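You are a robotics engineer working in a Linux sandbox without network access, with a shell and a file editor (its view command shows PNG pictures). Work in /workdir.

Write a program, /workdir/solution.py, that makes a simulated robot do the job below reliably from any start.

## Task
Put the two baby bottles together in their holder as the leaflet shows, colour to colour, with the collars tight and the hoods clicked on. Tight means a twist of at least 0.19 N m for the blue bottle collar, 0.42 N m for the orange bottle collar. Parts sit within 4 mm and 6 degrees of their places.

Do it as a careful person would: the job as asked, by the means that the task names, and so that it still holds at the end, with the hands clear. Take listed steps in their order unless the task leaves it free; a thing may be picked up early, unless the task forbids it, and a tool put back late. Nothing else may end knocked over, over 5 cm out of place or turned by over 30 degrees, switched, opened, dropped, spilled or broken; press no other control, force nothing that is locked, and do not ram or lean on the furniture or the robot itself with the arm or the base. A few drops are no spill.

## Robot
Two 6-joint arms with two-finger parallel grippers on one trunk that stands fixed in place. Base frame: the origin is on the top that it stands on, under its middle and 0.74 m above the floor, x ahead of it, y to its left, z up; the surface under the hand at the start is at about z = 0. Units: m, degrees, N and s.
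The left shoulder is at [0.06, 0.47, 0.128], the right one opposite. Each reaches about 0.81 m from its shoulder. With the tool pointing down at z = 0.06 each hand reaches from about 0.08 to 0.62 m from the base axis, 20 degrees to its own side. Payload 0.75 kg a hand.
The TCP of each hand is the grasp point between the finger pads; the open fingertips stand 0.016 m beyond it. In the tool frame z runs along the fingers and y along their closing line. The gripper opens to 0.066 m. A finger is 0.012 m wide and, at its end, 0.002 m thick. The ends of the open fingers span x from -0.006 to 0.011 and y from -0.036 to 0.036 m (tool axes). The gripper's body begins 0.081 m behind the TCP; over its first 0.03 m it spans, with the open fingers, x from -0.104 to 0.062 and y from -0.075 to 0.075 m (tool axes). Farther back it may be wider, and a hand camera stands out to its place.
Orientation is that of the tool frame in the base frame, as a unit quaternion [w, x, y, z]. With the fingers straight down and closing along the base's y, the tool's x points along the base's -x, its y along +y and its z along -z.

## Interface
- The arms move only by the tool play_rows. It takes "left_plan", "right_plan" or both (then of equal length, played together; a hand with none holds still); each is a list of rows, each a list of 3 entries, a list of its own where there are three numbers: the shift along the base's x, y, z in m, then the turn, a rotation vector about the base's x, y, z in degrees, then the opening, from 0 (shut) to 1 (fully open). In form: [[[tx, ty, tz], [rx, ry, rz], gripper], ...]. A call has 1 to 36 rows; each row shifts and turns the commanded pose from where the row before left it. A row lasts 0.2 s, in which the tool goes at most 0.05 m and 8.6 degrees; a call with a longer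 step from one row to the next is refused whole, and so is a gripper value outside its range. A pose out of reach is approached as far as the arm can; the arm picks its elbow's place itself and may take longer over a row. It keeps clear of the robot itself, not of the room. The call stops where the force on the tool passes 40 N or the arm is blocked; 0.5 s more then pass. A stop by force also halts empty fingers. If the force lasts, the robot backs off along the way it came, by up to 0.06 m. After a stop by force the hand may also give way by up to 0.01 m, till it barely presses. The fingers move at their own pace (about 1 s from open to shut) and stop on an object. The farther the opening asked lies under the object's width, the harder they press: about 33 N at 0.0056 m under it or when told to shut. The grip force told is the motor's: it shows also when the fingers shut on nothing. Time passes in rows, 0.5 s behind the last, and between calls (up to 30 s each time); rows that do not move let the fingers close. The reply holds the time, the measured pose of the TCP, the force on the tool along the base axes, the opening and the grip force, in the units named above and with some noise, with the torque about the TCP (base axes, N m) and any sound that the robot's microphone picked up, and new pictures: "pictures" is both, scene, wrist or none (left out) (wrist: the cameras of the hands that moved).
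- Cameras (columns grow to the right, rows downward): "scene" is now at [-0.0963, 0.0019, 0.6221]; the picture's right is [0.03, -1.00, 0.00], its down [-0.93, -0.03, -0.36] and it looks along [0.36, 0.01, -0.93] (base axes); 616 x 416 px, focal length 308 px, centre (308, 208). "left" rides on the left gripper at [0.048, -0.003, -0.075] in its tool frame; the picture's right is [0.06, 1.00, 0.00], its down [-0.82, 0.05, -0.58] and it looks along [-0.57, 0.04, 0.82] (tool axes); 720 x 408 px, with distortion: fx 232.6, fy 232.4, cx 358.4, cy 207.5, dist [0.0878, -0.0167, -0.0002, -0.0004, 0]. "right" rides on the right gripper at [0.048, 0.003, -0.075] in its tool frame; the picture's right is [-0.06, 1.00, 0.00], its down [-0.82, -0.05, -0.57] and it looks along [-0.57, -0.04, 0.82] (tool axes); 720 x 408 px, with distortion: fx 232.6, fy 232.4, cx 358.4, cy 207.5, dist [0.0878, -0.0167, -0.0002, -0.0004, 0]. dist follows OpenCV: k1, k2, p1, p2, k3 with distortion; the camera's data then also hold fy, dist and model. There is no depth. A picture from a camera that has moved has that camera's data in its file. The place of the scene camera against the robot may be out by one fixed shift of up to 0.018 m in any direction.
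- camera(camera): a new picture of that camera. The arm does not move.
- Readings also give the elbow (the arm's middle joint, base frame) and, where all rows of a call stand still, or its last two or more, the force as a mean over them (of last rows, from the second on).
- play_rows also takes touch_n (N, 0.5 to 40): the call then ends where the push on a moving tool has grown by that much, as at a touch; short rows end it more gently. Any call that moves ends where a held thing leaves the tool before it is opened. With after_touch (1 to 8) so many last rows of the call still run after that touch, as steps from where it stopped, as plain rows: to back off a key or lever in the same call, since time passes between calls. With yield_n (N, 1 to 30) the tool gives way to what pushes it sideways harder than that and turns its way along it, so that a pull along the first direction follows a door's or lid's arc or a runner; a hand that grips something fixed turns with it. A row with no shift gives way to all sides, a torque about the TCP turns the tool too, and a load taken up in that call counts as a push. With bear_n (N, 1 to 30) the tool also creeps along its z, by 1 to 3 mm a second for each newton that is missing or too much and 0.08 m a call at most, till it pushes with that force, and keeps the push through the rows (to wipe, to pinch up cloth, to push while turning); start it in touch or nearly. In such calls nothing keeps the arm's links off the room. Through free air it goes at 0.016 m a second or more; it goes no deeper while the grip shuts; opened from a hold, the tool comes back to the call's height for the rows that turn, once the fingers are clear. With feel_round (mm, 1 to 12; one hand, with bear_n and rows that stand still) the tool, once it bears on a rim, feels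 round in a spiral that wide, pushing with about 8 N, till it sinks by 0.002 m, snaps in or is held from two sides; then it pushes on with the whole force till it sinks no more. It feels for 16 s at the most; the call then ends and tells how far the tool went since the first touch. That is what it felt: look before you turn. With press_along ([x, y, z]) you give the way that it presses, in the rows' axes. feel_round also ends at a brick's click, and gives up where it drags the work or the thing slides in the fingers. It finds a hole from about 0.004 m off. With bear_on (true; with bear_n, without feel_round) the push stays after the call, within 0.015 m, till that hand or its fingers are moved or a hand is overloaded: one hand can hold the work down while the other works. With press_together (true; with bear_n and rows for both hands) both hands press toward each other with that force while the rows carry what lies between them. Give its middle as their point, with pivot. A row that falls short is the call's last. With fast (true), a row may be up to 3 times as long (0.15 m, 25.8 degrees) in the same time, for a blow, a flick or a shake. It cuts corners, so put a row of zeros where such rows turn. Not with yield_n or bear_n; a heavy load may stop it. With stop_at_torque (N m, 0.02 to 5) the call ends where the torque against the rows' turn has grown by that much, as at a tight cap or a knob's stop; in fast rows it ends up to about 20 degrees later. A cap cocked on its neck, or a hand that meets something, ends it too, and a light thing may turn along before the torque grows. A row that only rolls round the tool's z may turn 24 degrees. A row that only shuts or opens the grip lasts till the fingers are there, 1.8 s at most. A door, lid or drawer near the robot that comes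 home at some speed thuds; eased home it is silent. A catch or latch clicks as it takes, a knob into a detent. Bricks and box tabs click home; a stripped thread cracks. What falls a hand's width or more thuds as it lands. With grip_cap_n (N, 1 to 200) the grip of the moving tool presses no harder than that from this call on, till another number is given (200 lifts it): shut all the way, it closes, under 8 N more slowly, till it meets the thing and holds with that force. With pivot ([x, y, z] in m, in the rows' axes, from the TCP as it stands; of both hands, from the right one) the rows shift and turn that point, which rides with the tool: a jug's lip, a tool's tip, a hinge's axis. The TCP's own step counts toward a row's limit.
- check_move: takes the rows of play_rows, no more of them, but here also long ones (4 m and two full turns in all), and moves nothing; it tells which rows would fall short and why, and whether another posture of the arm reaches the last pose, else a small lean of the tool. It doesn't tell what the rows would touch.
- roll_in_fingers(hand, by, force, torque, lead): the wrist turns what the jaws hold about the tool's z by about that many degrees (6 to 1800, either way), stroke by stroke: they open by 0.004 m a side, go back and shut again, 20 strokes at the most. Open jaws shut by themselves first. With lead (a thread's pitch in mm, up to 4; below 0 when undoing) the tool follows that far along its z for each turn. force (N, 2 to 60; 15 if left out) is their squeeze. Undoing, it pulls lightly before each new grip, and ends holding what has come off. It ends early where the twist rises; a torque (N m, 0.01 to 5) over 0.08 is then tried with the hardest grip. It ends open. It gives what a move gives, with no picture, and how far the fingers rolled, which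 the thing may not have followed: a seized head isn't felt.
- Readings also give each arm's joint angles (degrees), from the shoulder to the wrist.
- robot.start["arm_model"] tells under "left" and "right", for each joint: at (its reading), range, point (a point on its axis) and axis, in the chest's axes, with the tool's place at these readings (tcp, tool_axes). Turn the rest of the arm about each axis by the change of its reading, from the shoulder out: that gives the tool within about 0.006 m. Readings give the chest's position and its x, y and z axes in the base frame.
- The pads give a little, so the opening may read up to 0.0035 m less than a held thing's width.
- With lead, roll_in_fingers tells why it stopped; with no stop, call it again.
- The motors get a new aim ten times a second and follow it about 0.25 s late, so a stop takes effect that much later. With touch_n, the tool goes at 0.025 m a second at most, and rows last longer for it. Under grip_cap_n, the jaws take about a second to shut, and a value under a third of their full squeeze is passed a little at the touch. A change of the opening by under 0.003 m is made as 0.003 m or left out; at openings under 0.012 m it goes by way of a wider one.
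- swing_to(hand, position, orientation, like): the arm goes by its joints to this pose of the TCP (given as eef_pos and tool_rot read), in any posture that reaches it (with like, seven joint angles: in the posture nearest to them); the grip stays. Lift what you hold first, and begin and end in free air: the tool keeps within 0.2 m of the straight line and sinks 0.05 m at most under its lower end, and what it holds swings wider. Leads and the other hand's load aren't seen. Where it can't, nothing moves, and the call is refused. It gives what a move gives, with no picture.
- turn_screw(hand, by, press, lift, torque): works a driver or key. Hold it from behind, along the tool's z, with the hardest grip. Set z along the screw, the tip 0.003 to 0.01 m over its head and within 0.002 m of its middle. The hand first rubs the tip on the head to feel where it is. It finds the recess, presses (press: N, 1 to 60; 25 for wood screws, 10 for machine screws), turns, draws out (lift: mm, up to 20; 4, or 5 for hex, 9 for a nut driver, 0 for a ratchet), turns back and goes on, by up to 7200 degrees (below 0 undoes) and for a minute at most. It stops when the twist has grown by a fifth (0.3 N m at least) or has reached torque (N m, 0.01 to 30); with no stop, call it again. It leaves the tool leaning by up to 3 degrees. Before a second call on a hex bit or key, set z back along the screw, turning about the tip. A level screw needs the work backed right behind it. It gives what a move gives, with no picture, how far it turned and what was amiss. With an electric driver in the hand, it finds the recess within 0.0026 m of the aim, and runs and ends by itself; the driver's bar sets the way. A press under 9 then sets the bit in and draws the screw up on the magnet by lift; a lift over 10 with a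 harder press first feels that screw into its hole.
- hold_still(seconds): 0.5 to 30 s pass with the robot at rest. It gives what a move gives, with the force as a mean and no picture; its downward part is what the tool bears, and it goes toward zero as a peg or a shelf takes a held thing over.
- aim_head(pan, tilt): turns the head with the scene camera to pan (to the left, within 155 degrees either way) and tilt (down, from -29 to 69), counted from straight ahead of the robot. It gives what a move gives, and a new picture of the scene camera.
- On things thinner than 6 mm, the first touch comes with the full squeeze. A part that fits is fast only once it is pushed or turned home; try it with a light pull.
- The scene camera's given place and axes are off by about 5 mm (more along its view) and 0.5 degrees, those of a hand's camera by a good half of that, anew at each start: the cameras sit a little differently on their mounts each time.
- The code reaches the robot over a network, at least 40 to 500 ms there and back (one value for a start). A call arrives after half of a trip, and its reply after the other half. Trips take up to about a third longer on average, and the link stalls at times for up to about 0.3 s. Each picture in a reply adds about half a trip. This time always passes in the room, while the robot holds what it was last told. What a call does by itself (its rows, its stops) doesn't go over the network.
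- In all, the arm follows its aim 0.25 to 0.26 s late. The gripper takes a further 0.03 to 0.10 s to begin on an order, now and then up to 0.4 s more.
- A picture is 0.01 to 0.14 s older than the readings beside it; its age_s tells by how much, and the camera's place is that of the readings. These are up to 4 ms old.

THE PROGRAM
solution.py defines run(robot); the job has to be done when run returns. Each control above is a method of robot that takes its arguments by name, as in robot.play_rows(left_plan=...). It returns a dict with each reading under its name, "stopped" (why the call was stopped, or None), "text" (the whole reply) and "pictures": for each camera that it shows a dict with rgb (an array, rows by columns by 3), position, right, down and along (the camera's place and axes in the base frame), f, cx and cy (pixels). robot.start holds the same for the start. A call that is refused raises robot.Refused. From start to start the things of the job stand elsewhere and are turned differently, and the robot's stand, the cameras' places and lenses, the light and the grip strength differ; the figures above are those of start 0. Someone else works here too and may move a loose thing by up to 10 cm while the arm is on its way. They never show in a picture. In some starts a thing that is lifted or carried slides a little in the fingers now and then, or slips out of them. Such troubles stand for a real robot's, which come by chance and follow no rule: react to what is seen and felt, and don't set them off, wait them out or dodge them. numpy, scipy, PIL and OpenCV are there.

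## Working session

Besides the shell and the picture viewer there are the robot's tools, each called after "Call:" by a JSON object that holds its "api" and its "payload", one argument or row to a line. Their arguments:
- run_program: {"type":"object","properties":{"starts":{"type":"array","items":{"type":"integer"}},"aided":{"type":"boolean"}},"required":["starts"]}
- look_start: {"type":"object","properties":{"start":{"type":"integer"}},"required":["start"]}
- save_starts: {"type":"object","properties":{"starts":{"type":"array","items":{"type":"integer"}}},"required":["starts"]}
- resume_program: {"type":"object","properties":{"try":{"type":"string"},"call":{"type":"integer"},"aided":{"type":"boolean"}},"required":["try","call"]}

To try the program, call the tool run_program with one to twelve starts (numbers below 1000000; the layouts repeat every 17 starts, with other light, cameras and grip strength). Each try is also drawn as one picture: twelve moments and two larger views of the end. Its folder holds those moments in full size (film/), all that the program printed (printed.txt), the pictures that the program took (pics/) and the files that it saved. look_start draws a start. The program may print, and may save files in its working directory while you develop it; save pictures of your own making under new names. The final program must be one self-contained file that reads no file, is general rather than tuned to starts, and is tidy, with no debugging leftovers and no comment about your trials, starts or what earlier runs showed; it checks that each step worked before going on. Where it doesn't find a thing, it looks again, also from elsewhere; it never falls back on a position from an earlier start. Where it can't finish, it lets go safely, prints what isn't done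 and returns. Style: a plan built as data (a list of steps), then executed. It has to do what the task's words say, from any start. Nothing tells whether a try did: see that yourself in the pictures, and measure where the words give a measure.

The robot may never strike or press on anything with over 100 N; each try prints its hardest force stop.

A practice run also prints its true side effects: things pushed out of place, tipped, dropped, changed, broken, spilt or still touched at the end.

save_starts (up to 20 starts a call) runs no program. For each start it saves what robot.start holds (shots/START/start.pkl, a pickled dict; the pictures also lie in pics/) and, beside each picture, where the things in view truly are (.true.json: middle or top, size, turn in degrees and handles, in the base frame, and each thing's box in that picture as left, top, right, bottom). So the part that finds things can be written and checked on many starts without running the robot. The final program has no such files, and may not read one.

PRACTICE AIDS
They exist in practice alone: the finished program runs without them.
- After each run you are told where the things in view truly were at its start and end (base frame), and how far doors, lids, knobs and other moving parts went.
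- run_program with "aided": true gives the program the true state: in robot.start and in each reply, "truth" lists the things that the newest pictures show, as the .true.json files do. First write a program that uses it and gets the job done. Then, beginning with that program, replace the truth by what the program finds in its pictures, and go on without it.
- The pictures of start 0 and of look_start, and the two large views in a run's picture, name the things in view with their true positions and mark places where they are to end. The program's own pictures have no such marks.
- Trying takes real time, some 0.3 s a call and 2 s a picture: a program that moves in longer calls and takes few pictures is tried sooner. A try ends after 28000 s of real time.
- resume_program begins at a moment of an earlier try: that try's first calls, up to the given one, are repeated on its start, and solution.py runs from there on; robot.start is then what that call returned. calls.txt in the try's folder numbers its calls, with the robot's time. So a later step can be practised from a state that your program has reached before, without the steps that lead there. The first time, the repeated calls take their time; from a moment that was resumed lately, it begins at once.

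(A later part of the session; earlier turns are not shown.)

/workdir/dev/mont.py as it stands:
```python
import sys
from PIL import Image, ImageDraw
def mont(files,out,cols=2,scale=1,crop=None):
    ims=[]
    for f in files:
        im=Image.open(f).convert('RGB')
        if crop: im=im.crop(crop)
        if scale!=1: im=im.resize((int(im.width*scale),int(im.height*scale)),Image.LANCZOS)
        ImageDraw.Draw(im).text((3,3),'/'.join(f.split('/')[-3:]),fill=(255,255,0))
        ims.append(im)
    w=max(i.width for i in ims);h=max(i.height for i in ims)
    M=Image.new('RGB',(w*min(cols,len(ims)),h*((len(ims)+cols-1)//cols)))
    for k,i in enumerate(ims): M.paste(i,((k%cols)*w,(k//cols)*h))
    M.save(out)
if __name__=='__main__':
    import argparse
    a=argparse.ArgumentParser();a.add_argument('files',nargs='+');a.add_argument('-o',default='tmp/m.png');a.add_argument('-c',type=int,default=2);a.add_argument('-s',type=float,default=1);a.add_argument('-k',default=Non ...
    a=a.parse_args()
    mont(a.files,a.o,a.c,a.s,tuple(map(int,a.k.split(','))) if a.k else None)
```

```bash
cd /workdir && cat > dev/vis0.py <<'EOF'
import numpy as np, cv2
from scipy.spatial.transform import Rotation as Rot
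from scipy import ndimage
def q2R(q): return Rot.from_quat([q[1],q[2],q[3],q[0]]).as_matrix()
def rv2R(v): return Rot.from_rotvec(v).as_matrix()
def R2rv(R): return Rot.from_matrix(R).as_rotvec()
def Rz(d): return rv2R([0,0,np.radians(d)])
# profiles run counter-clockwise in (r, z), mm
PROF={
 'collar':[(19,0),(25,0),(25,12),(22,12),(22,17),(15.5,17),(15.5,13),(19,13)],
 'teat':[(0,0),(19,0),(19,2),(15,2),(14,12),(12,20),(5.5,26),(5,30),(5.5,38),(3.5,41),(0,41)],
 'hood':[(0,0),(25,0),(25,22),(22,36),(16,44),(0,44)],
 'socket':[(28.5,6),(31,6),(31,30),(28.5,30)],
 'ring':[(19.5,47),(26,47),(26,50),(19.5,50)],
 'band':[(26.9,66),(27.2,66),(27.2,80),(26.9,80)],
 'bottle':[(0,0),(27,0),(27,92),(18,100),(18,115),(0,115)],
}
PROF={k:np.array(v,float)/1000 for k,v in PROF.items()}
HUE={'blue':(215,25,0.25),'orange':(24,11,0.42),'yellow':(40,11,0.24),'green':(123,40,0.13)}
class Cam:
    def __init__(s,p):
        s.pos=np.array(p['position'],float); R=np.array([p['right'],p['down'],p['along']],float).T
        u,_,v=np.linalg.svd(R); s.R=u@v
        s.f=np.array([p['f'],p.get('fy',p['f'])]); s.c=np.array([p['cx'],p['cy']])-0.5
        s.k=np.array(p.get('dist',np.zeros(5)),float); s.rgb=p['rgb']; s.h,s.w=s.rgb.shape[:2]
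    def proj(s,P,pos=None,R=None):
        q=(P-(s.pos if pos is None else pos))@(s.R if R is None else s.R)
        z=np.maximum(q[...,2],1e-4); x=q[...,0]/z; y=q[...,1]/z; r2=np.minimum(x*x+y*y,4.5); k=s.k
        g=1+k[0]*r2+k[1]*r2*r2
        return np.stack([x*g+2*k[2]*x*y+k[3]*(r2+2*x*x),y*g+k[2]*(r2+2*y*y)+2*k[3]*x*y],-1)*s.f+s.c
    def rays(s,uv):
        K=np.array([[s.f[0],0,s.c[0]],[0,s.f[1],s.c[1]],[0,0,1]])
        n=cv2.undistortPointsIter(np.asarray(uv,float).reshape(-1,1,2),K,s.k,None,None,(3,30,1e-6)).reshape(-1,2)
        return np.c_[n,np.ones(len(n))]@s.R.T
    def prep(s):
        im=s.rgb.astype(np.float32)
        px=im[::4,::4].reshape(-1,3); px=px[px.mean(1)>70]
        sat=np.ptp(px,axis=1)/px.max(1); px=px[sat<0.25]
        w=np.median(px/px.mean(1,keepdims=True),0)
        s.im=im/w
        hsv=cv2.cvtColor(cv2.GaussianBlur(s.im,(0,0),0.7)/255,cv2.COLOR_RGB2HSV)
        s.mask={c:(np.abs(hsv[...,0]-h)<dh)&(hsv[...,1]>sm)&(hsv[...,1]*hsv[...,2]>0.06) for c,(h,dh,sm) in HUE.items()}
        s.ycc=cv2.cvtColor(s.im,cv2.COLOR_RGB2YCrCb)*np.float32([1,2,2])
def hit(prof,o,d):
    """Least t>0 at which o+t*d meets the turned profile."""
    a=prof; b=np.roll(prof,-1,0); dr=b[:,0]-a[:,0]; dz=b[:,1]-a[:,1]
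    best=np.full(len(d),np.inf)
    with np.errstate(all='ignore'):
        for i in range(len(a)):
            if a[i,0]==0 and b[i,0]==0: continue
            if abs(dz[i])<1e-6:
                t=(a[i,1]-o[2])/d[:,2]; r=np.hypot(o[0]+t*d[:,0],o[1]+t*d[:,1])
                ok=(t>0)&((r-a[i,0])*(r-b[i,0])<=0); best=np.where(ok,np.minimum(best,t),best)
                continue
            m=dr[i]/dz[i]; r0=a[i,0]+m*(o[2]-a[i,1]); r1=m*d[:,2]
            A=d[:,0]**2+d[:,1]**2-r1**2; B=o[0]*d[:,0]+o[1]*d[:,1]-r0*r1; C=o[0]**2+o[1]**2-r0**2
            D=np.sqrt(B*B-A*C)
            for t in((-B-D)/A,(-B+D)/A):
                u=(o[2]+t*d[:,2]-a[i,1])/dz[i]
                ok=(t>0)&(u>=0)&(u<=1); best=np.where(ok,np.minimum(best,t),best)
    return best
def pts(prof,seg,u,th):
    q=prof[seg]*(1-u[:,None])+prof[(seg+1)%len(prof)]*u[:,None]
    return np.c_[q[:,0]*np.cos(th),q[:,0]*np.sin(th),q[:,1]]
def outline(prof,e,step,band=False):
    b=np.roll(prof,-1,0); d=b-prof; L=np.hypot(*d.T); n=np.c_[d[:,1],-d[:,0]]/L[:,None]
    rho=np.hypot(e[0],e[1]); ph=np.arctan2(e[1],e[0]); S=[];U=[];TH=[];N=[]
    for j,(r,z) in enumerate(prof):
        if r>0:
            th=np.linspace(-np.pi,np.pi,max(8,int(2*np.pi*r/step)),endpoint=False)
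            f0,f1=[n[i,0]*(rho*np.cos(th)-r)+n[i,1]*(e[2]-z) for i in(j-1,j)]
            k=f0*f1<0
            w=np.abs(f1)[:,None]*n[j-1]+np.abs(f0)[:,None]*n[j]
            if band:
                k=(rho*np.cos(th)-r>0.003)&(j in(1,2))
                w=np.c_[-(e[2]-z)*np.ones_like(th),rho*np.cos(th)-r]*(1 if j==2 else -1)
            th=th[k];w=w[k]; S+=[j]*len(th);U+=[0]*len(th);TH+=list(th+ph);N+=list(w)
        if abs(n[j,0])>1e-3 and r+b[j,0]>0 and not(band and j!=1):
            c=(r-n[j,1]*(e[2]-z)/n[j,0])/rho
            if abs(c)<1:
                m=int(L[j]*rho/np.linalg.norm(e-[0,0,z])/step+0.5)
                for sg in(-1,1):
                    S+=[j]*m;U+=list((np.arange(m)+.5)/max(m,1));TH+=[ph+sg*np.arccos(c)]*m;N+=[n[j]]*m
    S=np.array(S,int);U=np.array(U,float);TH=np.array(TH);N=np.array(N).reshape(-1,2)
    N=np.c_[N[:,0]*np.cos(TH),N[:,0]*np.sin(TH),N[:,1]]
    return S,U,TH,N/np.linalg.norm(N,axis=1,keepdims=True)
class Thing:
    def __init__(s,kind,col,pos,R=None): s.kind=kind;s.col=col;s.pos=np.array(pos,float);s.R=np.eye(3) if R is None else R
def samp(im,uv):
    return cv2.remap(im,uv[...,0].astype(np.float32),uv[...,1].astype(np.float32),cv2.INTER_LINEAR,borderMode=cv2.BORDER_REPLICATE)
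def visible(cam,t,things,px=3):
    prof=PROF[t.kind]; e=(cam.pos-t.pos)@t.R
    dist=np.linalg.norm(e-[0,0,prof[:,1].mean()]); pix=dist/cam.f[0]
    S,U,TH,N=outline(prof,e,px*pix,t.kind=='band')
    P=pts(prof,S,U,TH); W=P@t.R.T+t.pos; NW=N@t.R.T
    uv=cam.proj(W)
    ray=W-cam.pos; T=np.cross(NW,ray); T/=np.linalg.norm(T,axis=1,keepdims=True)
    t2=cam.proj(W+T*1e-5)-uv; n2=np.c_[t2[:,1],-t2[:,0]]; n2/=np.linalg.norm(n2,axis=1,keepdims=True)+1e-12
    n2*=np.sign(((cam.proj(W+NW*1e-5)-uv)*n2).sum(1))[:,None]
    ok=(uv>4).all(1)&(uv<[cam.w-5,cam.h-5]).all(1)&(ray@cam.R[:,2]>0.42*np.linalg.norm(ray,axis=1))
    if t.kind!='band':
        for g in(0.3,2.5): ok&=np.isinf(hit(prof,e,P+N*pix*g-e))
    for o in things:
        if o is t: continue
        h=hit(PROF['bottle' if o.kind=='band' else o.kind],(cam.pos-o.pos)@o.R,(ray+NW*pix*2)@o.R)
        ok&=np.isinf(h)
    return dict(S=S[ok],U=U[ok],TH=TH[ok],uv=uv[ok],n=n2[ok])
def search(cam,col,uv,n,rng):
    s=np.arange(-rng-3,rng+3.01,0.5); G=uv[:,None]+n[:,None]*s[None,:,None]
    m=samp(cam.mask[col].astype(np.float32),G); c=samp(cam.ycc,G)
    i=np.arange(6,len(s)-6)
    d=c[:,i-5]-c[:,i+5]; d/=np.linalg.norm(d,axis=2,keepdims=True)+1e-6
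    g=((c[:,i-2]-c[:,i+2])*d).sum(2)
    gate=np.maximum(m[:,i-3],m[:,i-5])*(1-m[:,i+6])
    sc=g*gate*np.exp(-0.5*(s[i]/rng)**2)
    k=sc.argmax(1); r=np.arange(len(uv)); ok=(sc[r,k]>10)&(k>0)&(k<len(i)-1)
    j=k[:,None]+6+np.arange(-4,5)
    pr=(c[r[:,None],j]*d[r,k][:,None]).sum(2); gr=np.maximum(pr[:,:-1]-pr[:,1:],0)**2
    off=s[k+6]+(gr*(np.arange(-4,4)+.5)*.5).sum(1)/(gr.sum(1)+1e-6)
    ok&=c[r,k+12,0]>45
    return off,ok
def things_from(truth):
    T=[]
    for t in truth:
        n=t['name']; c=np.array(t['centre']); c[2]=t['foot_top_z'][0]; col=n.split()[0]
        if n=='bottle holder':
            for sg in(-1,1): T.append(Thing('socket','green',c+Rz(t['yaw'])[:,0]*0.06*sg))
        elif 'teat' in n: T.append(Thing('teat','yellow',c))
        elif 'baby' in n: T.append(Thing('band',col,c))
        elif n.split()[-1] in('ring','collar','hood'): T.append(Thing(n.split()[-1],col,c))
    return T
def draw(cam,things,out,sc=2,meas=None):
    im=cv2.resize(cam.rgb,None,fx=sc,fy=sc,interpolation=cv2.INTER_CUBIC)
    for t in things:
        for u in visible(cam,t,things)['uv']: cv2.circle(im,tuple(np.round(((u+.5)*sc-.5)*16).astype(int)),12,(255,0,255),-1,cv2.LINE_AA,4)
    if out: cv2.imwrite(out,im[...,::-1])
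    return im
EOF
cat > dev/ba0.py <<'EOF'
import sys,pickle; sys.path.insert(0,'dev')
from vis0 import *
from scipy.optimize import least_squares
np.set_printoptions(precision=2,suppress=True,linewidth=200)
def measure(cam,things,rng):
    M=[]
    for k,t in enumerate(things):
        v=visible(cam,t,things)
        if len(v['uv'])<6: continue
        off,ok=search(cam,t.col,v['uv'],v['n'],rng)
        v['m']=v['uv']+v['n']*off[:,None]
        if ok.sum()>5: M.append((k,{a:b[ok] for a,b in v.items()}))
    return M
def fitcam(cam,things):
    p0,R0=cam.pos.copy(),cam.R.copy(); x=np.zeros(6)
    for rng in(25,15,8,4,3,3):
        M=measure(cam,things,rng)
        if not M: return None
        W=np.vstack([pts(PROF[things[k].kind],v['S'],v['U'],v['TH'])+things[k].pos for k,v in M]); m=np.vstack([v['m'] for k,v in M]); n=np.vstack([v['n'] for k,v in M])
        f=lambda x:np.r_[((cam.proj(W,p0+x[:3]/1000,rv2R(np.radians(x[3:]))@R0)-m)*n).sum(1),x[:3]/20*rng/3,x[3:]/20]
        r=least_squares(f,x,loss='cauchy',f_scale=rng/5); x=r.x
        cam.pos=p0+x[:3]/1000; cam.R=rv2R(np.radians(x[3:]))@R0
    return x,len(M),len(m),np.median(np.abs(r.fun))
if __name__=='__main__':
    L=pickle.load(open(sys.argv[1]+'/log.pkl','rb'))
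    things=things_from(L[0][4]['truth']); ims=[]
    for i,(tag,h,p,R,r) in enumerate(L):
        if h not in r.get('pictures',{}): continue
        cam=Cam(r['pictures'][h]); cam.prep()
        print(i,h,p,fitcam(cam,things),r[h+'_joint angles'])
        draw(cam,things,f'tmp/f{i}.png')
EOF
python3 dev/ba0.py runs/003_start0; python3 dev/mont.py tmp/f6.png tmp/f25.png -c 1
```

```text
0 right [ 0.25 -0.15  0.25] (array([-8.71, -6.04, -4.08,  0.  ,  0.  ,  0.  ]), 4, 114, np.float64(0.5903573770584909)) [59.1, 3.2, 0.0, 82.0, 0.1, 95.1, 59.1]
4 right [ 0.15 -0.15  0.22] (array([-6.51, -5.91, -6.07,  0.  ,  0.  ,  0.  ]), 5, 263, np.float64(0.5219301449289445)) [73.8, -4.5, 0.0, 96.2, 0.6, 88.6, 29.3]
5 right [ 0.14 -0.12  0.16] (array([-5.02, -5.69, -4.36,  0.  ,  0.  ,  0.  ]), 7, 373, np.float64(0.5972961952605307)) [77.3, 0.7, 0.0, 101.0, 0.9, 78.3, -12.5]
6 right [ 0.14 -0.11  0.1 ] (array([-2.27, -4.44, -4.06,  0.  ,  0.  ,  0.  ]), 6, 343, np.float64(0.5827004584693765)) [77.6, 5.6, 0.0, 106.4, 1.0, 67.9, -12.6]
7 right [ 0.14 -0.11  0.06] (array([ 0.4 , -3.48, -4.86,  0.  ,  0.  ,  0.  ]), 4, 333, np.float64(0.5164948467904391)) [77.6, 8.8, 0.0, 110.5, 1.0, 60.5, -12.6]
8 right [ 0.14 -0.11  0.2 ] (array([-6.49, -6.2 , -4.36,  0.  ,  0.  ,  0.  ]), 7, 351, np.float64(0.5409982365310685)) [77.8, 2.5, 0.0, 93.0, 1.1, 86.0, -12.3]
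9 right [ 0.16 -0.32  0.2 ] (array([-10.17,  -0.64,   1.25,   0.  ,   0.  ,   0.  ]), 10, 336, np.float64(0.6165146267089864)) [56.2, -34.5, 0.0, 124.7, 1.0, 90.0, -33.7]
10 right [ 0.16 -0.33  0.1 ] (array([-3.75, -1.03,  0.53,  0.  ,  0.  ,  0.  ]), 7, 291, np.float64(0.8195214331684133)) [54.4, -32.7, 0.0, 142.7, 1.1, 70.1, -36.0]
12 right [ 0.   -0.25  0.2 ] (array([ -2.89, -10.47, -12.58,   0.  ,   0.  ,   0.  ]), 9, 277, np.float64(0.8619367689086023)) [104.9, -25.4, 0.0, 119.3, 0.8, 86.2, 14.9]
13 right [ 0.   -0.25  0.09] (array([  1.77, -11.92,  -8.99,   0.  ,   0.  ,   0.  ]), 4, 162, np.float64(0.6196966768747478)) [105.0, -20.2, 0.0, 136.3, 0.8, 63.0, 14.7]
14 right [ 0.01 -0.18  0.09] (array([ 1.1 , -7.92, -9.76,  0.  ,  0.  ,  0.  ]), 5, 176, np.float64(0.8398741199685091)) [98.9, -7.4, 0.0, 124.8, 0.8, 62.6, 8.5]
17 left [0.25 0.18 0.25] (array([-11.17,   1.23,   8.88,   0.  ,   0.  ,   0.  ]), 5, 149, np.float64(0.828165774938122)) [56.7, -1.3, 0.0, 87.6, 0.6, 94.2, 11.8]
18 left [0.25 0.18 0.09] (array([2.85, 0.88, 7.28, 0.  , 0.  , 0.  ]), 4, 88, np.float64(0.37693628643180116)) [56.7, 2.5, 0.0, 113.0, 1.0, 64.6, -33.8]
19 left [0.25 0.18 0.2 ] (array([-5.02,  2.61,  9.02,  0.  ,  0.  ,  0.  ]), 6, 179, np.float64(0.8224566006330746)) [56.6, -1.9, 0.0, 98.7, 1.0, 84.9, -33.8]
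20 left [0.12 0.16 0.2 ] (array([-5.86, 11.85, -6.59,  0.  ,  0.  ,  0.  ]), 7, 211, np.float64(0.7320198055865785)) [79.1, -7.1, 0.0, 103.9, 1.0, 84.0, -11.1]
21 left [0.12 0.14 0.15] (array([-4.42, 10.87, -6.37,  0.  ,  0.  ,  0.  ]), 6, 196, np.float64(0.8203214321256442)) [79.6, -3.1, 0.0, 108.0, 1.0, 74.8, -10.7]
22 left [0.1  0.24 0.15] (array([-0.46, 12.1 , -8.13,  0.  ,  0.  ,  0.  ]), 4, 81, np.float64(0.72065747807134)) [80.0, -21.8, 0.0, 126.9, 1.0, 75.1, -10.2]
23 left [0.1  0.24 0.07] (array([-5.27, 12.45, -3.46,  0.  ,  0.  ,  0.  ]), 3, 73, np.float64(0.1752463063499391)) [80.1, -16.6, 0.0, 136.8, 1.1, 59.4, -10.4]
24 left [0.15 0.32 0.09] (array([-0.98, 14.99, -1.26,  0.  ,  0.  ,  0.  ]), 3, 79, np.float64(0.4554558375956498)) [58.1, -29.3, 0.0, 143.9, 1.0, 65.7, -32.4]
25 left [0.15 0.32 0.05] (array([-6.37,  7.05,  2.96,  0.  ,  0.  ,  0.  ]), 2, 107, np.float64(0.3167046769634155)) [57.6, -24.7, 0.0, 149.1, 1.1, 55.6, -33.1]
26 left [0.15 0.32 0.2 ] (array([-16.36,   6.36,   4.99,   0.  ,   0.  ,   0.  ]), 3, 78, np.float64(0.2937091943559892)) [57.7, -34.8, 0.0, 126.2, 1.1, 89.5, -32.4]
```

View /workdir/tmp/m.png

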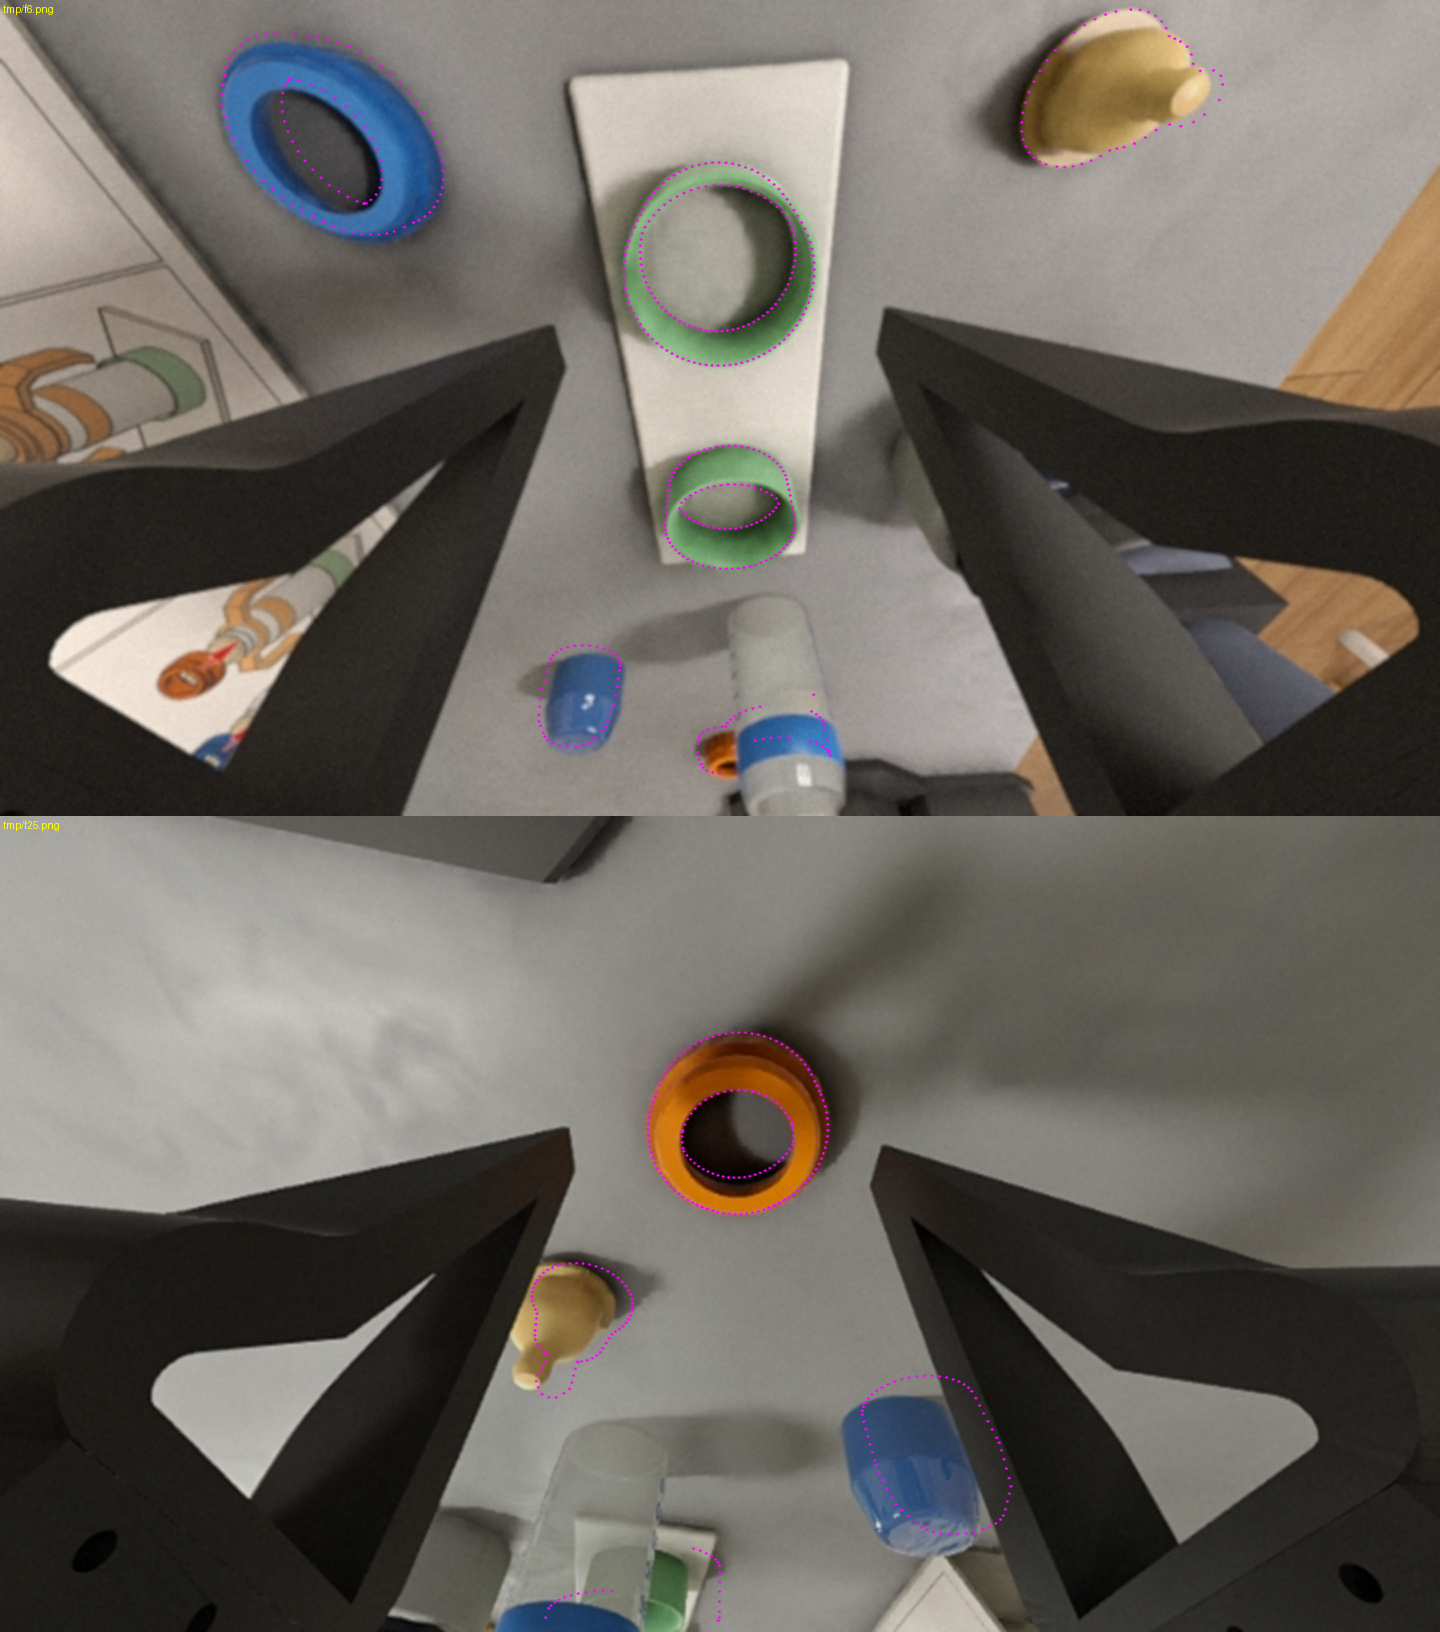

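```bash
cd /workdir && sed -i 's/(s.R if R is None else s.R)/(s.R if R is None else R)/' dev/vis0.py && sed -i "s/'band':\[(26.9,66),(27.2,66),(27.2,80),(26.9,80)\]/'band':[(26.9,60),(27.2,60),(27.2,76),(26.9,76)]/; s/'collar':\[(19,0),(25,0),(25,12),(22,12),(22,17),(15.5,17),(15.5,13),(19,13)\]/'collar':[(21,0),(25,0),(25,12),(22,12),(22,17),(15.5,17),(15.5,15),(21,15)]/" dev/vis0.py && python3 dev/ba0.py runs/003_start0 | sed 's/np.float64//; s/array//'
```

```text
0 right [ 0.25 -0.15  0.25] (([-1.73, -1.82,  0.01, -0.74,  1.22,  0.24]), 4, 122, (0.4497305270497711)) [59.1, 3.2, 0.0, 82.0, 0.1, 95.1, 59.1]
4 right [ 0.15 -0.15  0.22] (([-9.85, -1.44, -7.53, -0.72, -0.56, -0.38]), 5, 270, (0.5611709508557234)) [73.8, -4.5, 0.0, 96.2, 0.6, 88.6, 29.3]
5 right [ 0.14 -0.12  0.16] (([-1.07, -3.48, -2.85, -0.5 ,  1.08, -0.44]), 7, 370, (0.4332707956000436)) [77.3, 0.7, 0.0, 101.0, 0.9, 78.3, -12.5]
6 right [ 0.14 -0.11  0.1 ] (([-0.23, -3.16, -2.68, -0.52,  1.03, -0.83]), 6, 413, (0.4994563586136299)) [77.6, 5.6, 0.0, 106.4, 1.0, 67.9, -12.6]
7 right [ 0.14 -0.11  0.06] (([ 0.62, -3.07, -2.53, -0.57,  0.87, -1.11]), 6, 425, (0.5570977476160628)) [77.6, 8.8, 0.0, 110.5, 1.0, 60.5, -12.6]
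8 right [ 0.14 -0.11  0.2 ] (([-1.35, -3.59, -2.65, -0.53,  1.15, -0.2 ]), 7, 345, (0.42859682991729475)) [77.8, 2.5, 0.0, 93.0, 1.1, 86.0, -12.3]
9 right [ 0.16 -0.32  0.2 ] (([-0.51, -2.2 , -3.  ,  0.52,  1.95,  0.2 ]), 9, 322, (0.4065210021945931)) [56.2, -34.5, 0.0, 124.7, 1.0, 90.0, -33.7]
10 right [ 0.16 -0.33  0.1 ] (([ 0.02, -1.79, -3.02,  0.53,  2.05, -0.46]), 7, 315, (0.35079528876667054)) [54.4, -32.7, 0.0, 142.7, 1.1, 70.1, -36.0]
12 right [ 0.   -0.25  0.2 ] (([ 2.35, -4.24, -0.39, -1.65,  1.28, -0.06]), 8, 267, (0.46459042852839116)) [104.9, -25.4, 0.0, 119.3, 0.8, 86.2, 14.9]
13 right [ 0.   -0.25  0.09] (([-2.61, -5.5 ,  0.2 , -2.67, -1.26, -0.27]), 5, 206, (0.6383894580514571)) [105.0, -20.2, 0.0, 136.3, 0.8, 63.0, 14.7]
14 right [ 0.01 -0.18  0.09] (([ 2.66, -4.68, -2.93, -1.22,  1.08, -0.73]), 7, 227, (0.4691781182483129)) [98.9, -7.4, 0.0, 124.8, 0.8, 62.6, 8.5]
17 left [0.25 0.18 0.25] (([14.09, -5.56,  6.38,  1.81,  5.94,  2.19]), 7, 214, (0.6715996470554959)) [56.7, -1.3, 0.0, 87.6, 0.6, 94.2, 11.8]
18 left [0.25 0.18 0.09] (([-2.54,  7.49,  8.68,  0.91,  2.56,  3.51]), 4, 181, (0.39015745778666955)) [56.7, 2.5, 0.0, 113.0, 1.0, 64.6, -33.8]
19 left [0.25 0.18 0.2 ] (([-7.14,  8.97,  7.23,  0.04,  1.95,  2.68]), 8, 249, (0.4728569113310149)) [56.6, -1.9, 0.0, 98.7, 1.0, 84.9, -33.8]
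20 left [0.12 0.16 0.2 ] (([-4.01,  8.37,  2.4 ,  1.26,  2.27,  2.62]), 9, 372, (0.4753319850503016)) [79.1, -7.1, 0.0, 103.9, 1.0, 84.0, -11.1]
21 left [0.12 0.14 0.15] (([-1.94, 10.  ,  1.93,  1.14,  2.51,  2.93]), 8, 371, (0.5861190150491775)) [79.6, -3.1, 0.0, 108.0, 1.0, 74.8, -10.7]
22 left [0.1  0.24 0.15] (([-4.19, 12.56, -9.93, -0.  ,  2.05,  2.94]), 8, 238, (0.40786783163650553)) [80.0, -21.8, 0.0, 126.9, 1.0, 75.1, -10.2]
23 left [0.1  0.24 0.07] (([ 0.57, -5.67,  0.09,  6.55,  3.3 ,  3.48]), 3, 169, (0.45669997729482664)) [80.1, -16.6, 0.0, 136.8, 1.1, 59.4, -10.4]
24 left [0.15 0.32 0.09] (([-5.73,  4.67,  2.42,  0.36,  2.46,  3.5 ]), 6, 208, (0.4493766546765228)) [58.1, -29.3, 0.0, 143.9, 1.0, 65.7, -32.4]
25 left [0.15 0.32 0.05] (([-10.88,  -0.42,   5.98,   3.01,  -0.26,   4.41]), 4, 202, (0.5179982990809766)) [57.6, -24.7, 0.0, 149.1, 1.1, 55.6, -33.1]
26 left [0.15 0.32 0.2 ] (([-38.34,   4.02,   2.66,   0.28,  -4.14,   2.44]), 5, 118, (0.3301226973024477)) [57.7, -34.8, 0.0, 126.2, 1.1, 89.5, -32.4]
```

```bash
cd /workdir && cat > dev/head.py <<'EOF'
import numpy as np, pickle, os, time
from scipy.spatial.transform import Rotation as Rot
LOG=[]
def q2R(q): return Rot.from_quat([q[1],q[2],q[3],q[0]]).as_matrix()
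def down(yaw,pitch=0,roll=0):
    return Rot.from_euler('ZYZ',[yaw,-pitch,roll],degrees=True).as_matrix()@np.diag([-1.,1,-1])
class X:
    def __init__(s,robot):
        s.robot=robot; s.r=st=robot.start
        s.cmd={h:[np.array(st[h+'_eef_pos']),q2R(st[h+'_tool_rot'])] for h in ('left','right')}
        s.g={'left':1,'right':1}
    def go(s,h,p,R,g=None,pic=None,tag='',step=0.03,still=2,quiet=False,**kw):
        cmd=s.cmd
        if g is None: g=s.g[h]
        s.g[h]=g
        p=np.array(p,float)
        d=p-cmd[h][0]; rv=Rot.from_matrix(R@cmd[h][1].T).as_rotvec(degrees=True)
        n=int(max(1,np.ceil(np.linalg.norm(d)/step),np.ceil(np.linalg.norm(rv)/8)))
        rows=[[list(d/n),list(rv/n),g]]*n+[[[0,0,0],[0,0,0],g]]*still
        kw[h+'_plan']=rows
        if pic: kw['pictures']=pic
        s.r=r=s.robot.play_rows(**kw)
        cmd[h]=[p,R]
        e=np.array(r[h+'_eef_pos'])-p; er=Rot.from_matrix(q2R(r[h+'_tool_rot'])@R.T).as_rotvec(degrees=True)
        if not quiet: print(len(LOG),tag,h[0],np.round(p,4),'err',np.round(e*1000,1),np.round(er,1),r['stopped'],r[h+'_force'])
        LOG.append((tag,h,p,R,r))
        return r
def run(robot):
    try: main(X(robot))
    finally: pickle.dump(LOG,open('log.pkl','wb'))
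EOF
cat > dev/exp2.py <<'EOF'
def main(x):
    go=lambda *a,**k:x.go(*a,quiet=True,**k)
    go('left',[0.25,0.35,0.3],down(-30)); go('right',[0.2,-0.15,0.25],down(60),pic='both')
    for z in(0.22,0.16):
        for yaw in(20,60,90,130):
            go('right',[0.16,-0.11,z],down(yaw),pic='wrist')
    go('right',[0.16,-0.11,0.2],down(80,-20),pic='wrist')
    go('right',[0.15,0.0,0.16],down(80),pic='wrist')
    go('right',[0.15,0.0,0.18],down(80,20),pic='wrist')
    go('right',[0.15,-0.15,0.18],down(80,20),pic='wrist')
    go('right',[0.15,-0.12,0.18],down(80,45),pic='wrist')
    go('right',[0.13,0.04,0.12],down(90,45),pic='wrist')
    go('right',[0.13,0.06,0.10],down(90,60),pic='both')
    go('right',[0.17,0.04,0.12],down(70,60),pic='wrist')
    go('right',[0.15,-0.1,0.2],down(80,0),pic='wrist')
    # small steps
    p=np.array([0.15,-0.1,0.16]); R=down(80)
    x.go('right',p,R)
    for ax in range(3):
        for sg in(1,1,1,1,-1,-1,-1,-1):
            p[ax]+=sg*0.002; r=go('right',p,R); print(ax,np.round(p*1000),np.array(r['right_eef_pos'])*1000,r['right_mean force'])
    go('right',[0.22,-0.35,0.28],down(45),pic='wrist')
    go('left',[0.2,0.2,0.25],down(-60),pic='both')
    for z in(0.23,0.18):
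        for yaw in(-20,-60,-90,-130):
            go('left',[0.17,0.02,z],down(yaw),pic='wrist')
    go('left',[0.17,0.1,0.22],down(-80,-20),pic='wrist')
    go('left',[0.17,0.1,0.2],down(-80,20),pic='wrist')
    go('left',[0.17,0.1,0.2],down(-80,45),pic='wrist')
    go('left',[0.2,-0.12,0.17],down(-75,55),pic='wrist')
    go('left',[0.17,0.1,0.22],down(-80,0),pic='wrist')
    go('left',[0.2,0.3,0.22],down(-70,0),pic='wrist')
    go('left',[0.22,0.28,0.08],down(-70,10),pic='wrist')
EOF
cat dev/head.py dev/exp2.py > solution.py
```

```text
(no output)
```

Call:
{"api": "run_program", "payload": {
  "starts": [0],
  "aided": true
}}

```text
start 0: the program ran to its end; ended at 113 s after 61 calls; force stops 1, the hardest at 40 N; side effects: none; picture: runs/004_start0/film.png
truly, at the start (base frame, m): bottle holder middle [0.133, -0.049, 0.015], turned -91.0 degrees; blue baby bottle middle [0.117, 0.133, 0.058], turned 179.0 degrees; bottle teat middle [0.097, 0.241, 0.021], turned 99.0 degrees; orange baby bottle middle [0.24, -0.238, 0.058], turned 61.0 degrees; bottle teat middle [0.014, -0.147, 0.021], turned 0.0 degrees; orange handle ring middle [0.157, -0.336, 0.025], turned -180.0 degrees; blue bottle collar middle [0.245, -0.15, 0.009], turned -111.0 degrees; blue bottle hood middle [0.247, 0.182, 0.022], turned 15.0 degrees; orange bottle collar middle [0.151, 0.319, 0.009], turned -113.0 degrees; orange bottle hood middle [-0.003, -0.253, 0.022], turned 128.0 degrees; leaflet middle [0.405, -0.119, 0.133], turned -88.0 degrees; mug middle [0.48, 0.47, 0.048], turned -50.0 degrees
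truly, at the end (base frame, m): bottle holder middle [0.133, -0.049, 0.015], turned -91.0 degrees; blue baby bottle middle [0.117, 0.133, 0.058], turned 179.0 degrees; bottle teat middle [0.097, 0.241, 0.021], turned 99.0 degrees; orange baby bottle middle [0.24, -0.238, 0.058], turned 61.0 degrees; bottle teat middle [0.014, -0.147, 0.021], turned 0.0 degrees; orange handle ring middle [0.157, -0.336, 0.025], turned -180.0 degrees; blue bottle collar middle [0.245, -0.15, 0.009], turned -111.0 degrees; blue bottle hood middle [0.247, 0.182, 0.022], turned 15.0 degrees; orange bottle collar middle [0.151, 0.319, 0.009], turned -113.0 degrees; orange bottle hood middle [-0.003, -0.253, 0.022], turned 128.0 degrees; leaflet middle [0.405, -0.119, 0.133], turned -88.0 degrees; mug middle [0.48, 0.47, 0.048], turned -50.0 degrees
19  r [ 0.15 -0.1   0.16] err [  1.  140.6 -47.3] [52.8 -8.2 -0.1] None [2.5, 6.5, -3.0]
0 [ 152. -100.  160.] [152.7  40.1 113. ] [0.02, 5.54, -2.21]
0 [ 154. -100.  160.] [154.7  39.8 113. ] [0.26, 3.55, -1.67]
0 [ 156. -100.  160.] [157.   39.3 113.2] [0.01, 4.02, -1.18]
0 [ 158. -100.  160.] [159.4  38.8 113.2] [-0.25, 3.77, -1.15]
0 [ 156. -100.  160.] [158.9  39.  113.4] [1.45, 3.57, -1.23]
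0 [ 154. -100.  160.] [157.   39.3 113.6] [2.0, 4.61, -1.29]
0 [ 152. -100.  160.] [155.2  39.6 113.6] [2.31, 3.92, -1.64]
0 [ 150. -100.  160.] [152.8  39.9 113.2] [2.22, 6.48, -2.78]
1 [150. -98. 160.] [152.8  39.8 113.1] [1.16, -0.14, -0.23]
1 [150. -96. 160.] [152.4  39.9 113.1] [-0.27, -5.86, 1.86]
1 [150. -94. 160.] [152.5  41.2 114.7] [-1.44, -8.47, 3.21]
1 [150. -92. 160.] [152.   43.1 114.4] [-1.16, -8.98, 3.36]
1 [150. -94. 160.] [152.   43.2 114.5] [-0.9, -4.68, 1.74]
1 [150. -96. 160.] [152.   43.  114.2] [0.69, 3.83, -1.56]
1 [150. -98. 160.] [151.7  42.4 113.3] [1.4, 7.6, -3.32]
1 [ 150. -100.  160.] [151.6  40.4 111. ] [1.4, 10.83, -4.86]
2 [ 150. -100.  162.] [151.6  40.2 110.9] [1.59, 9.89, -4.67]
2 [ 150. -100.  164.] [151.5  39.9 112.6] [0.95, 10.44, -5.22]
2 [ 150. -100.  166.] [151.5  39.6 113.7] [1.2, 10.01, -5.19]
2 [ 150. -100.  168.] [151.2  39.  115. ] [0.73, 8.07, -4.4]
2 [ 150. -100.  166.] [151.5  38.7 114.9] [0.01, 5.64, -3.1]
2 [ 150. -100.  164.] [151.6  38.7 115. ] [0.3, 2.53, -1.77]
2 [ 150. -100.  162.] [151.7  38.8 115.2] [0.34, 1.04, -0.15]
2 [ 150. -100.  160.] [151.7  38.8 115.2] [0.72, -1.16, 0.36]
```

```bash
cd /workdir && python3 -c "
import pickle
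L=pickle.load(open('runs/004_start0/log.pkl','rb'))
for i,l in enumerate(L):
    if l[4]['stopped']: print(i,l[2],l[4]['text'][:900])
"; ls runs/004_start0/pics | grep png | tr '\n' ' '; P=runs/004_start0/pics;  python3 dev/mont.py $(ls $P/*scene.png | sed -n '3,4p') $(ls $P/*right.png | sed -n '16,17p')
```

```text
46 [0.17 0.02 0.23] time_s: 79.2
left_eef_pos: [0.2036, 0.0464, 0.2343]
left_tool_rot: [0.006, 0.155, 0.988, 0.023]
left_force: [5.1, -10.8, 8.5]
left_mean force: [-0.39, 37.29, -0.41]
left_ft_torque: [0.05, 0.21, -0.12]
left_opening: 0.0652
left_grip_force: 0.0
left_joint angles: [72.1, 19.8, 0.0, 61.8, -1.8, 100.5, 53.8]
left_elbow: [0.1079, 0.32, 0.3899]
right_eef_pos: [0.1783, 0.02, 0.1121]
right_tool_rot: [0.332, -0.517, 0.732, 0.294]
right_force: [0.2, -4.4, 1.3]
right_mean force: [1.01, -15.99, -0.71]
right_ft_torque: [0.63, 0.07, 0.09]
right_opening: 0.0659
right_grip_force: 0.0
right_joint angles: [76.3, 9.1, 0.0, 118.1, 62.5, 0.4, -56.6]
right_elbow: [0.085, -0.367, 0.415]
left joints allow a turn about the tool's z of: [230.0, -120.0]
chest position: [-0.0002, -0.0001, 0.1278]
chest axes: [[1.0, 0.0, 0.0], [0.0, 1.0, 0.0], [0.0, 0.0, 1.0]]
head pan, tilt: [1.7, 68.8]
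stops so far: 1, the hardest 
000_left.png 000_right.png 000_scene.png 002_right.png 002_scene.png 003_right.png 004_right.png 005_right.png 007_right.png 008_right.png 010_right.png 011_right.png 012_right.png 014_right.png 015_right.png 016_right.png 018_right.png 019_right.png 020_right.png 022_right.png 022_scene.png 023_right.png 024_right.png 056_right.png 057_left.png 057_scene.png 058_left.png 059_left.png 060_left.png 062_left.png 063_left.png 065_left.png 066_left.png 067_left.png 069_left.png 070_left.png 071_left.png 073_left.png 074_left.png 075_left.png 077_left.png 
```

View /workdir/tmp/m.png

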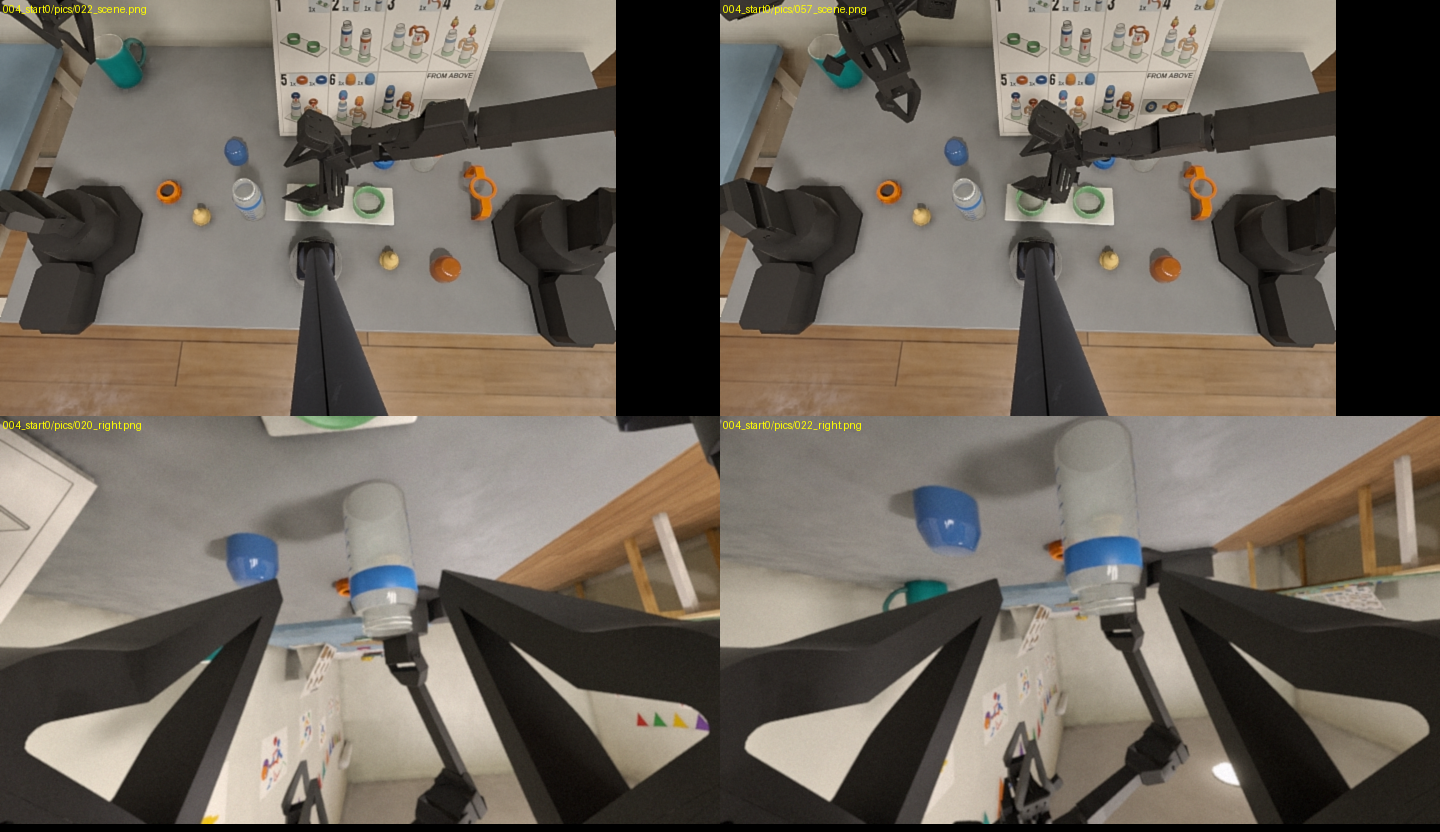

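```bash
cd /workdir && python3 -c "
import pickle
L=pickle.load(open('runs/004_start0/log.pkl','rb'))
for i,l in enumerate(L):
    t=[x for x in l[4]['text'].split('\n') if not x.startswith(('left_','right_','time_s','chest','head','left joints','right joints','pictures','stops so'))]
    if t or 14<i<20: print(i,l[2],l[4][l[1]+'_eef_pos'],l[4][l[1]+'_joint angles'],l[4]['stopped'],t)
print(L[18][4].keys())
"
```

```text
15 [0.13 0.04 0.12] [0.1302, 0.035, 0.121] [78.5, 10.3, 0.0, 109.5, 29.6, 18.7, -36.3] None []
16 [0.13 0.06 0.1 ] [0.1289, 0.0522, 0.1143] [78.4, 12.9, 0.0, 113.1, 87.3, 10.8, -94.9] None ["right hand out of reach, approached as far as the arm can: row 2 (row 2: the arm can't take that pose from this posture; short by 0.012 m and 6.0 degrees)"]
17 [0.17 0.04 0.12] [0.1517, 0.0409, 0.1132] [79.2, 11.4, 0.0, 115.1, 81.3, 1.6, -81.2] None ["right hand out of reach, approached as far as the arm can: row 2 (row 2: the arm can't take that pose from this posture; short by 0.007 m and 3.0 degrees)"]
18 [ 0.15 -0.1   0.2 ] [0.1517, 0.0407, 0.1132] [79.3, 11.3, 0.0, 115.1, 81.1, 1.5, -81.1] None ["right hand out of reach, approached as far as the arm can: row 1 (row 1: the arm can't take that pose from this posture; short by 0.021 m and 8.0 degrees)"]
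19 [ 0.15 -0.1   0.16] [0.151, 0.0406, 0.1127] [79.4, 11.3, 0.0, 115.2, 80.8, 1.3, -80.7] None ["right hand out of reach, approached as far as the arm can: row 1 (row 1: the arm can't take that pose from this posture; short by 0.017 m and 0.0 degrees)"]
44 [ 0.22 -0.35  0.28] [0.1528, 0.0318, 0.1147] [79.3, 9.8, 0.0, 116.8, 60.9, 0.8, -60.6] None ["right hand out of reach, approached as far as the arm can: row 1 (row 1: the arm can't take that pose from this posture; short by 0.018 m and 2.0 degrees)"]
46 [0.17 0.02 0.23] [0.2036, 0.0464, 0.2343] [72.1, 19.8, 0.0, 61.8, -1.8, 100.5, 53.8] stopped in row 9 (left hand): the force on the tool passed its limit at 40 N (the readings are from after the stop) (hand on the other arm); the commanded pose is now the measured one ['stopped in row 9 (left hand): the force on the tool passed its limit at 40 N (the readings are from after the stop) (hand on the other arm); the commanded pose is now the measured one']
57 [ 0.2  -0.12  0.17] [0.2509, -0.0416, 0.1767] [68.9, 10.0, 0.0, 102.3, 6.5, 15.7, -8.8] None ['left hand out of reach, approached as far as the arm can: row 7 (row 7: the arm would meet the other arm; short by 0.007 m and 0.0 degrees)']
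dict_keys(['stopped', 'text', 'time_s', 'left_eef_pos', 'left_tool_rot', 'left_force', 'left_ft_torque', 'left_opening', 'left_grip_force', 'left_joint angles', 'left_elbow', 'right_eef_pos', 'right_tool_rot', 'right_force', 'right_ft_torque', 'right_opening', 'right_grip_force', 'right_joint angles', 'right_elbow', 'right hand out of reach, approached as far as the arm can', "right joints allow a turn about the tool's z of", 'chest position', 'chest axes', 'head pan, tilt', 'truth', 'pictures'])
```

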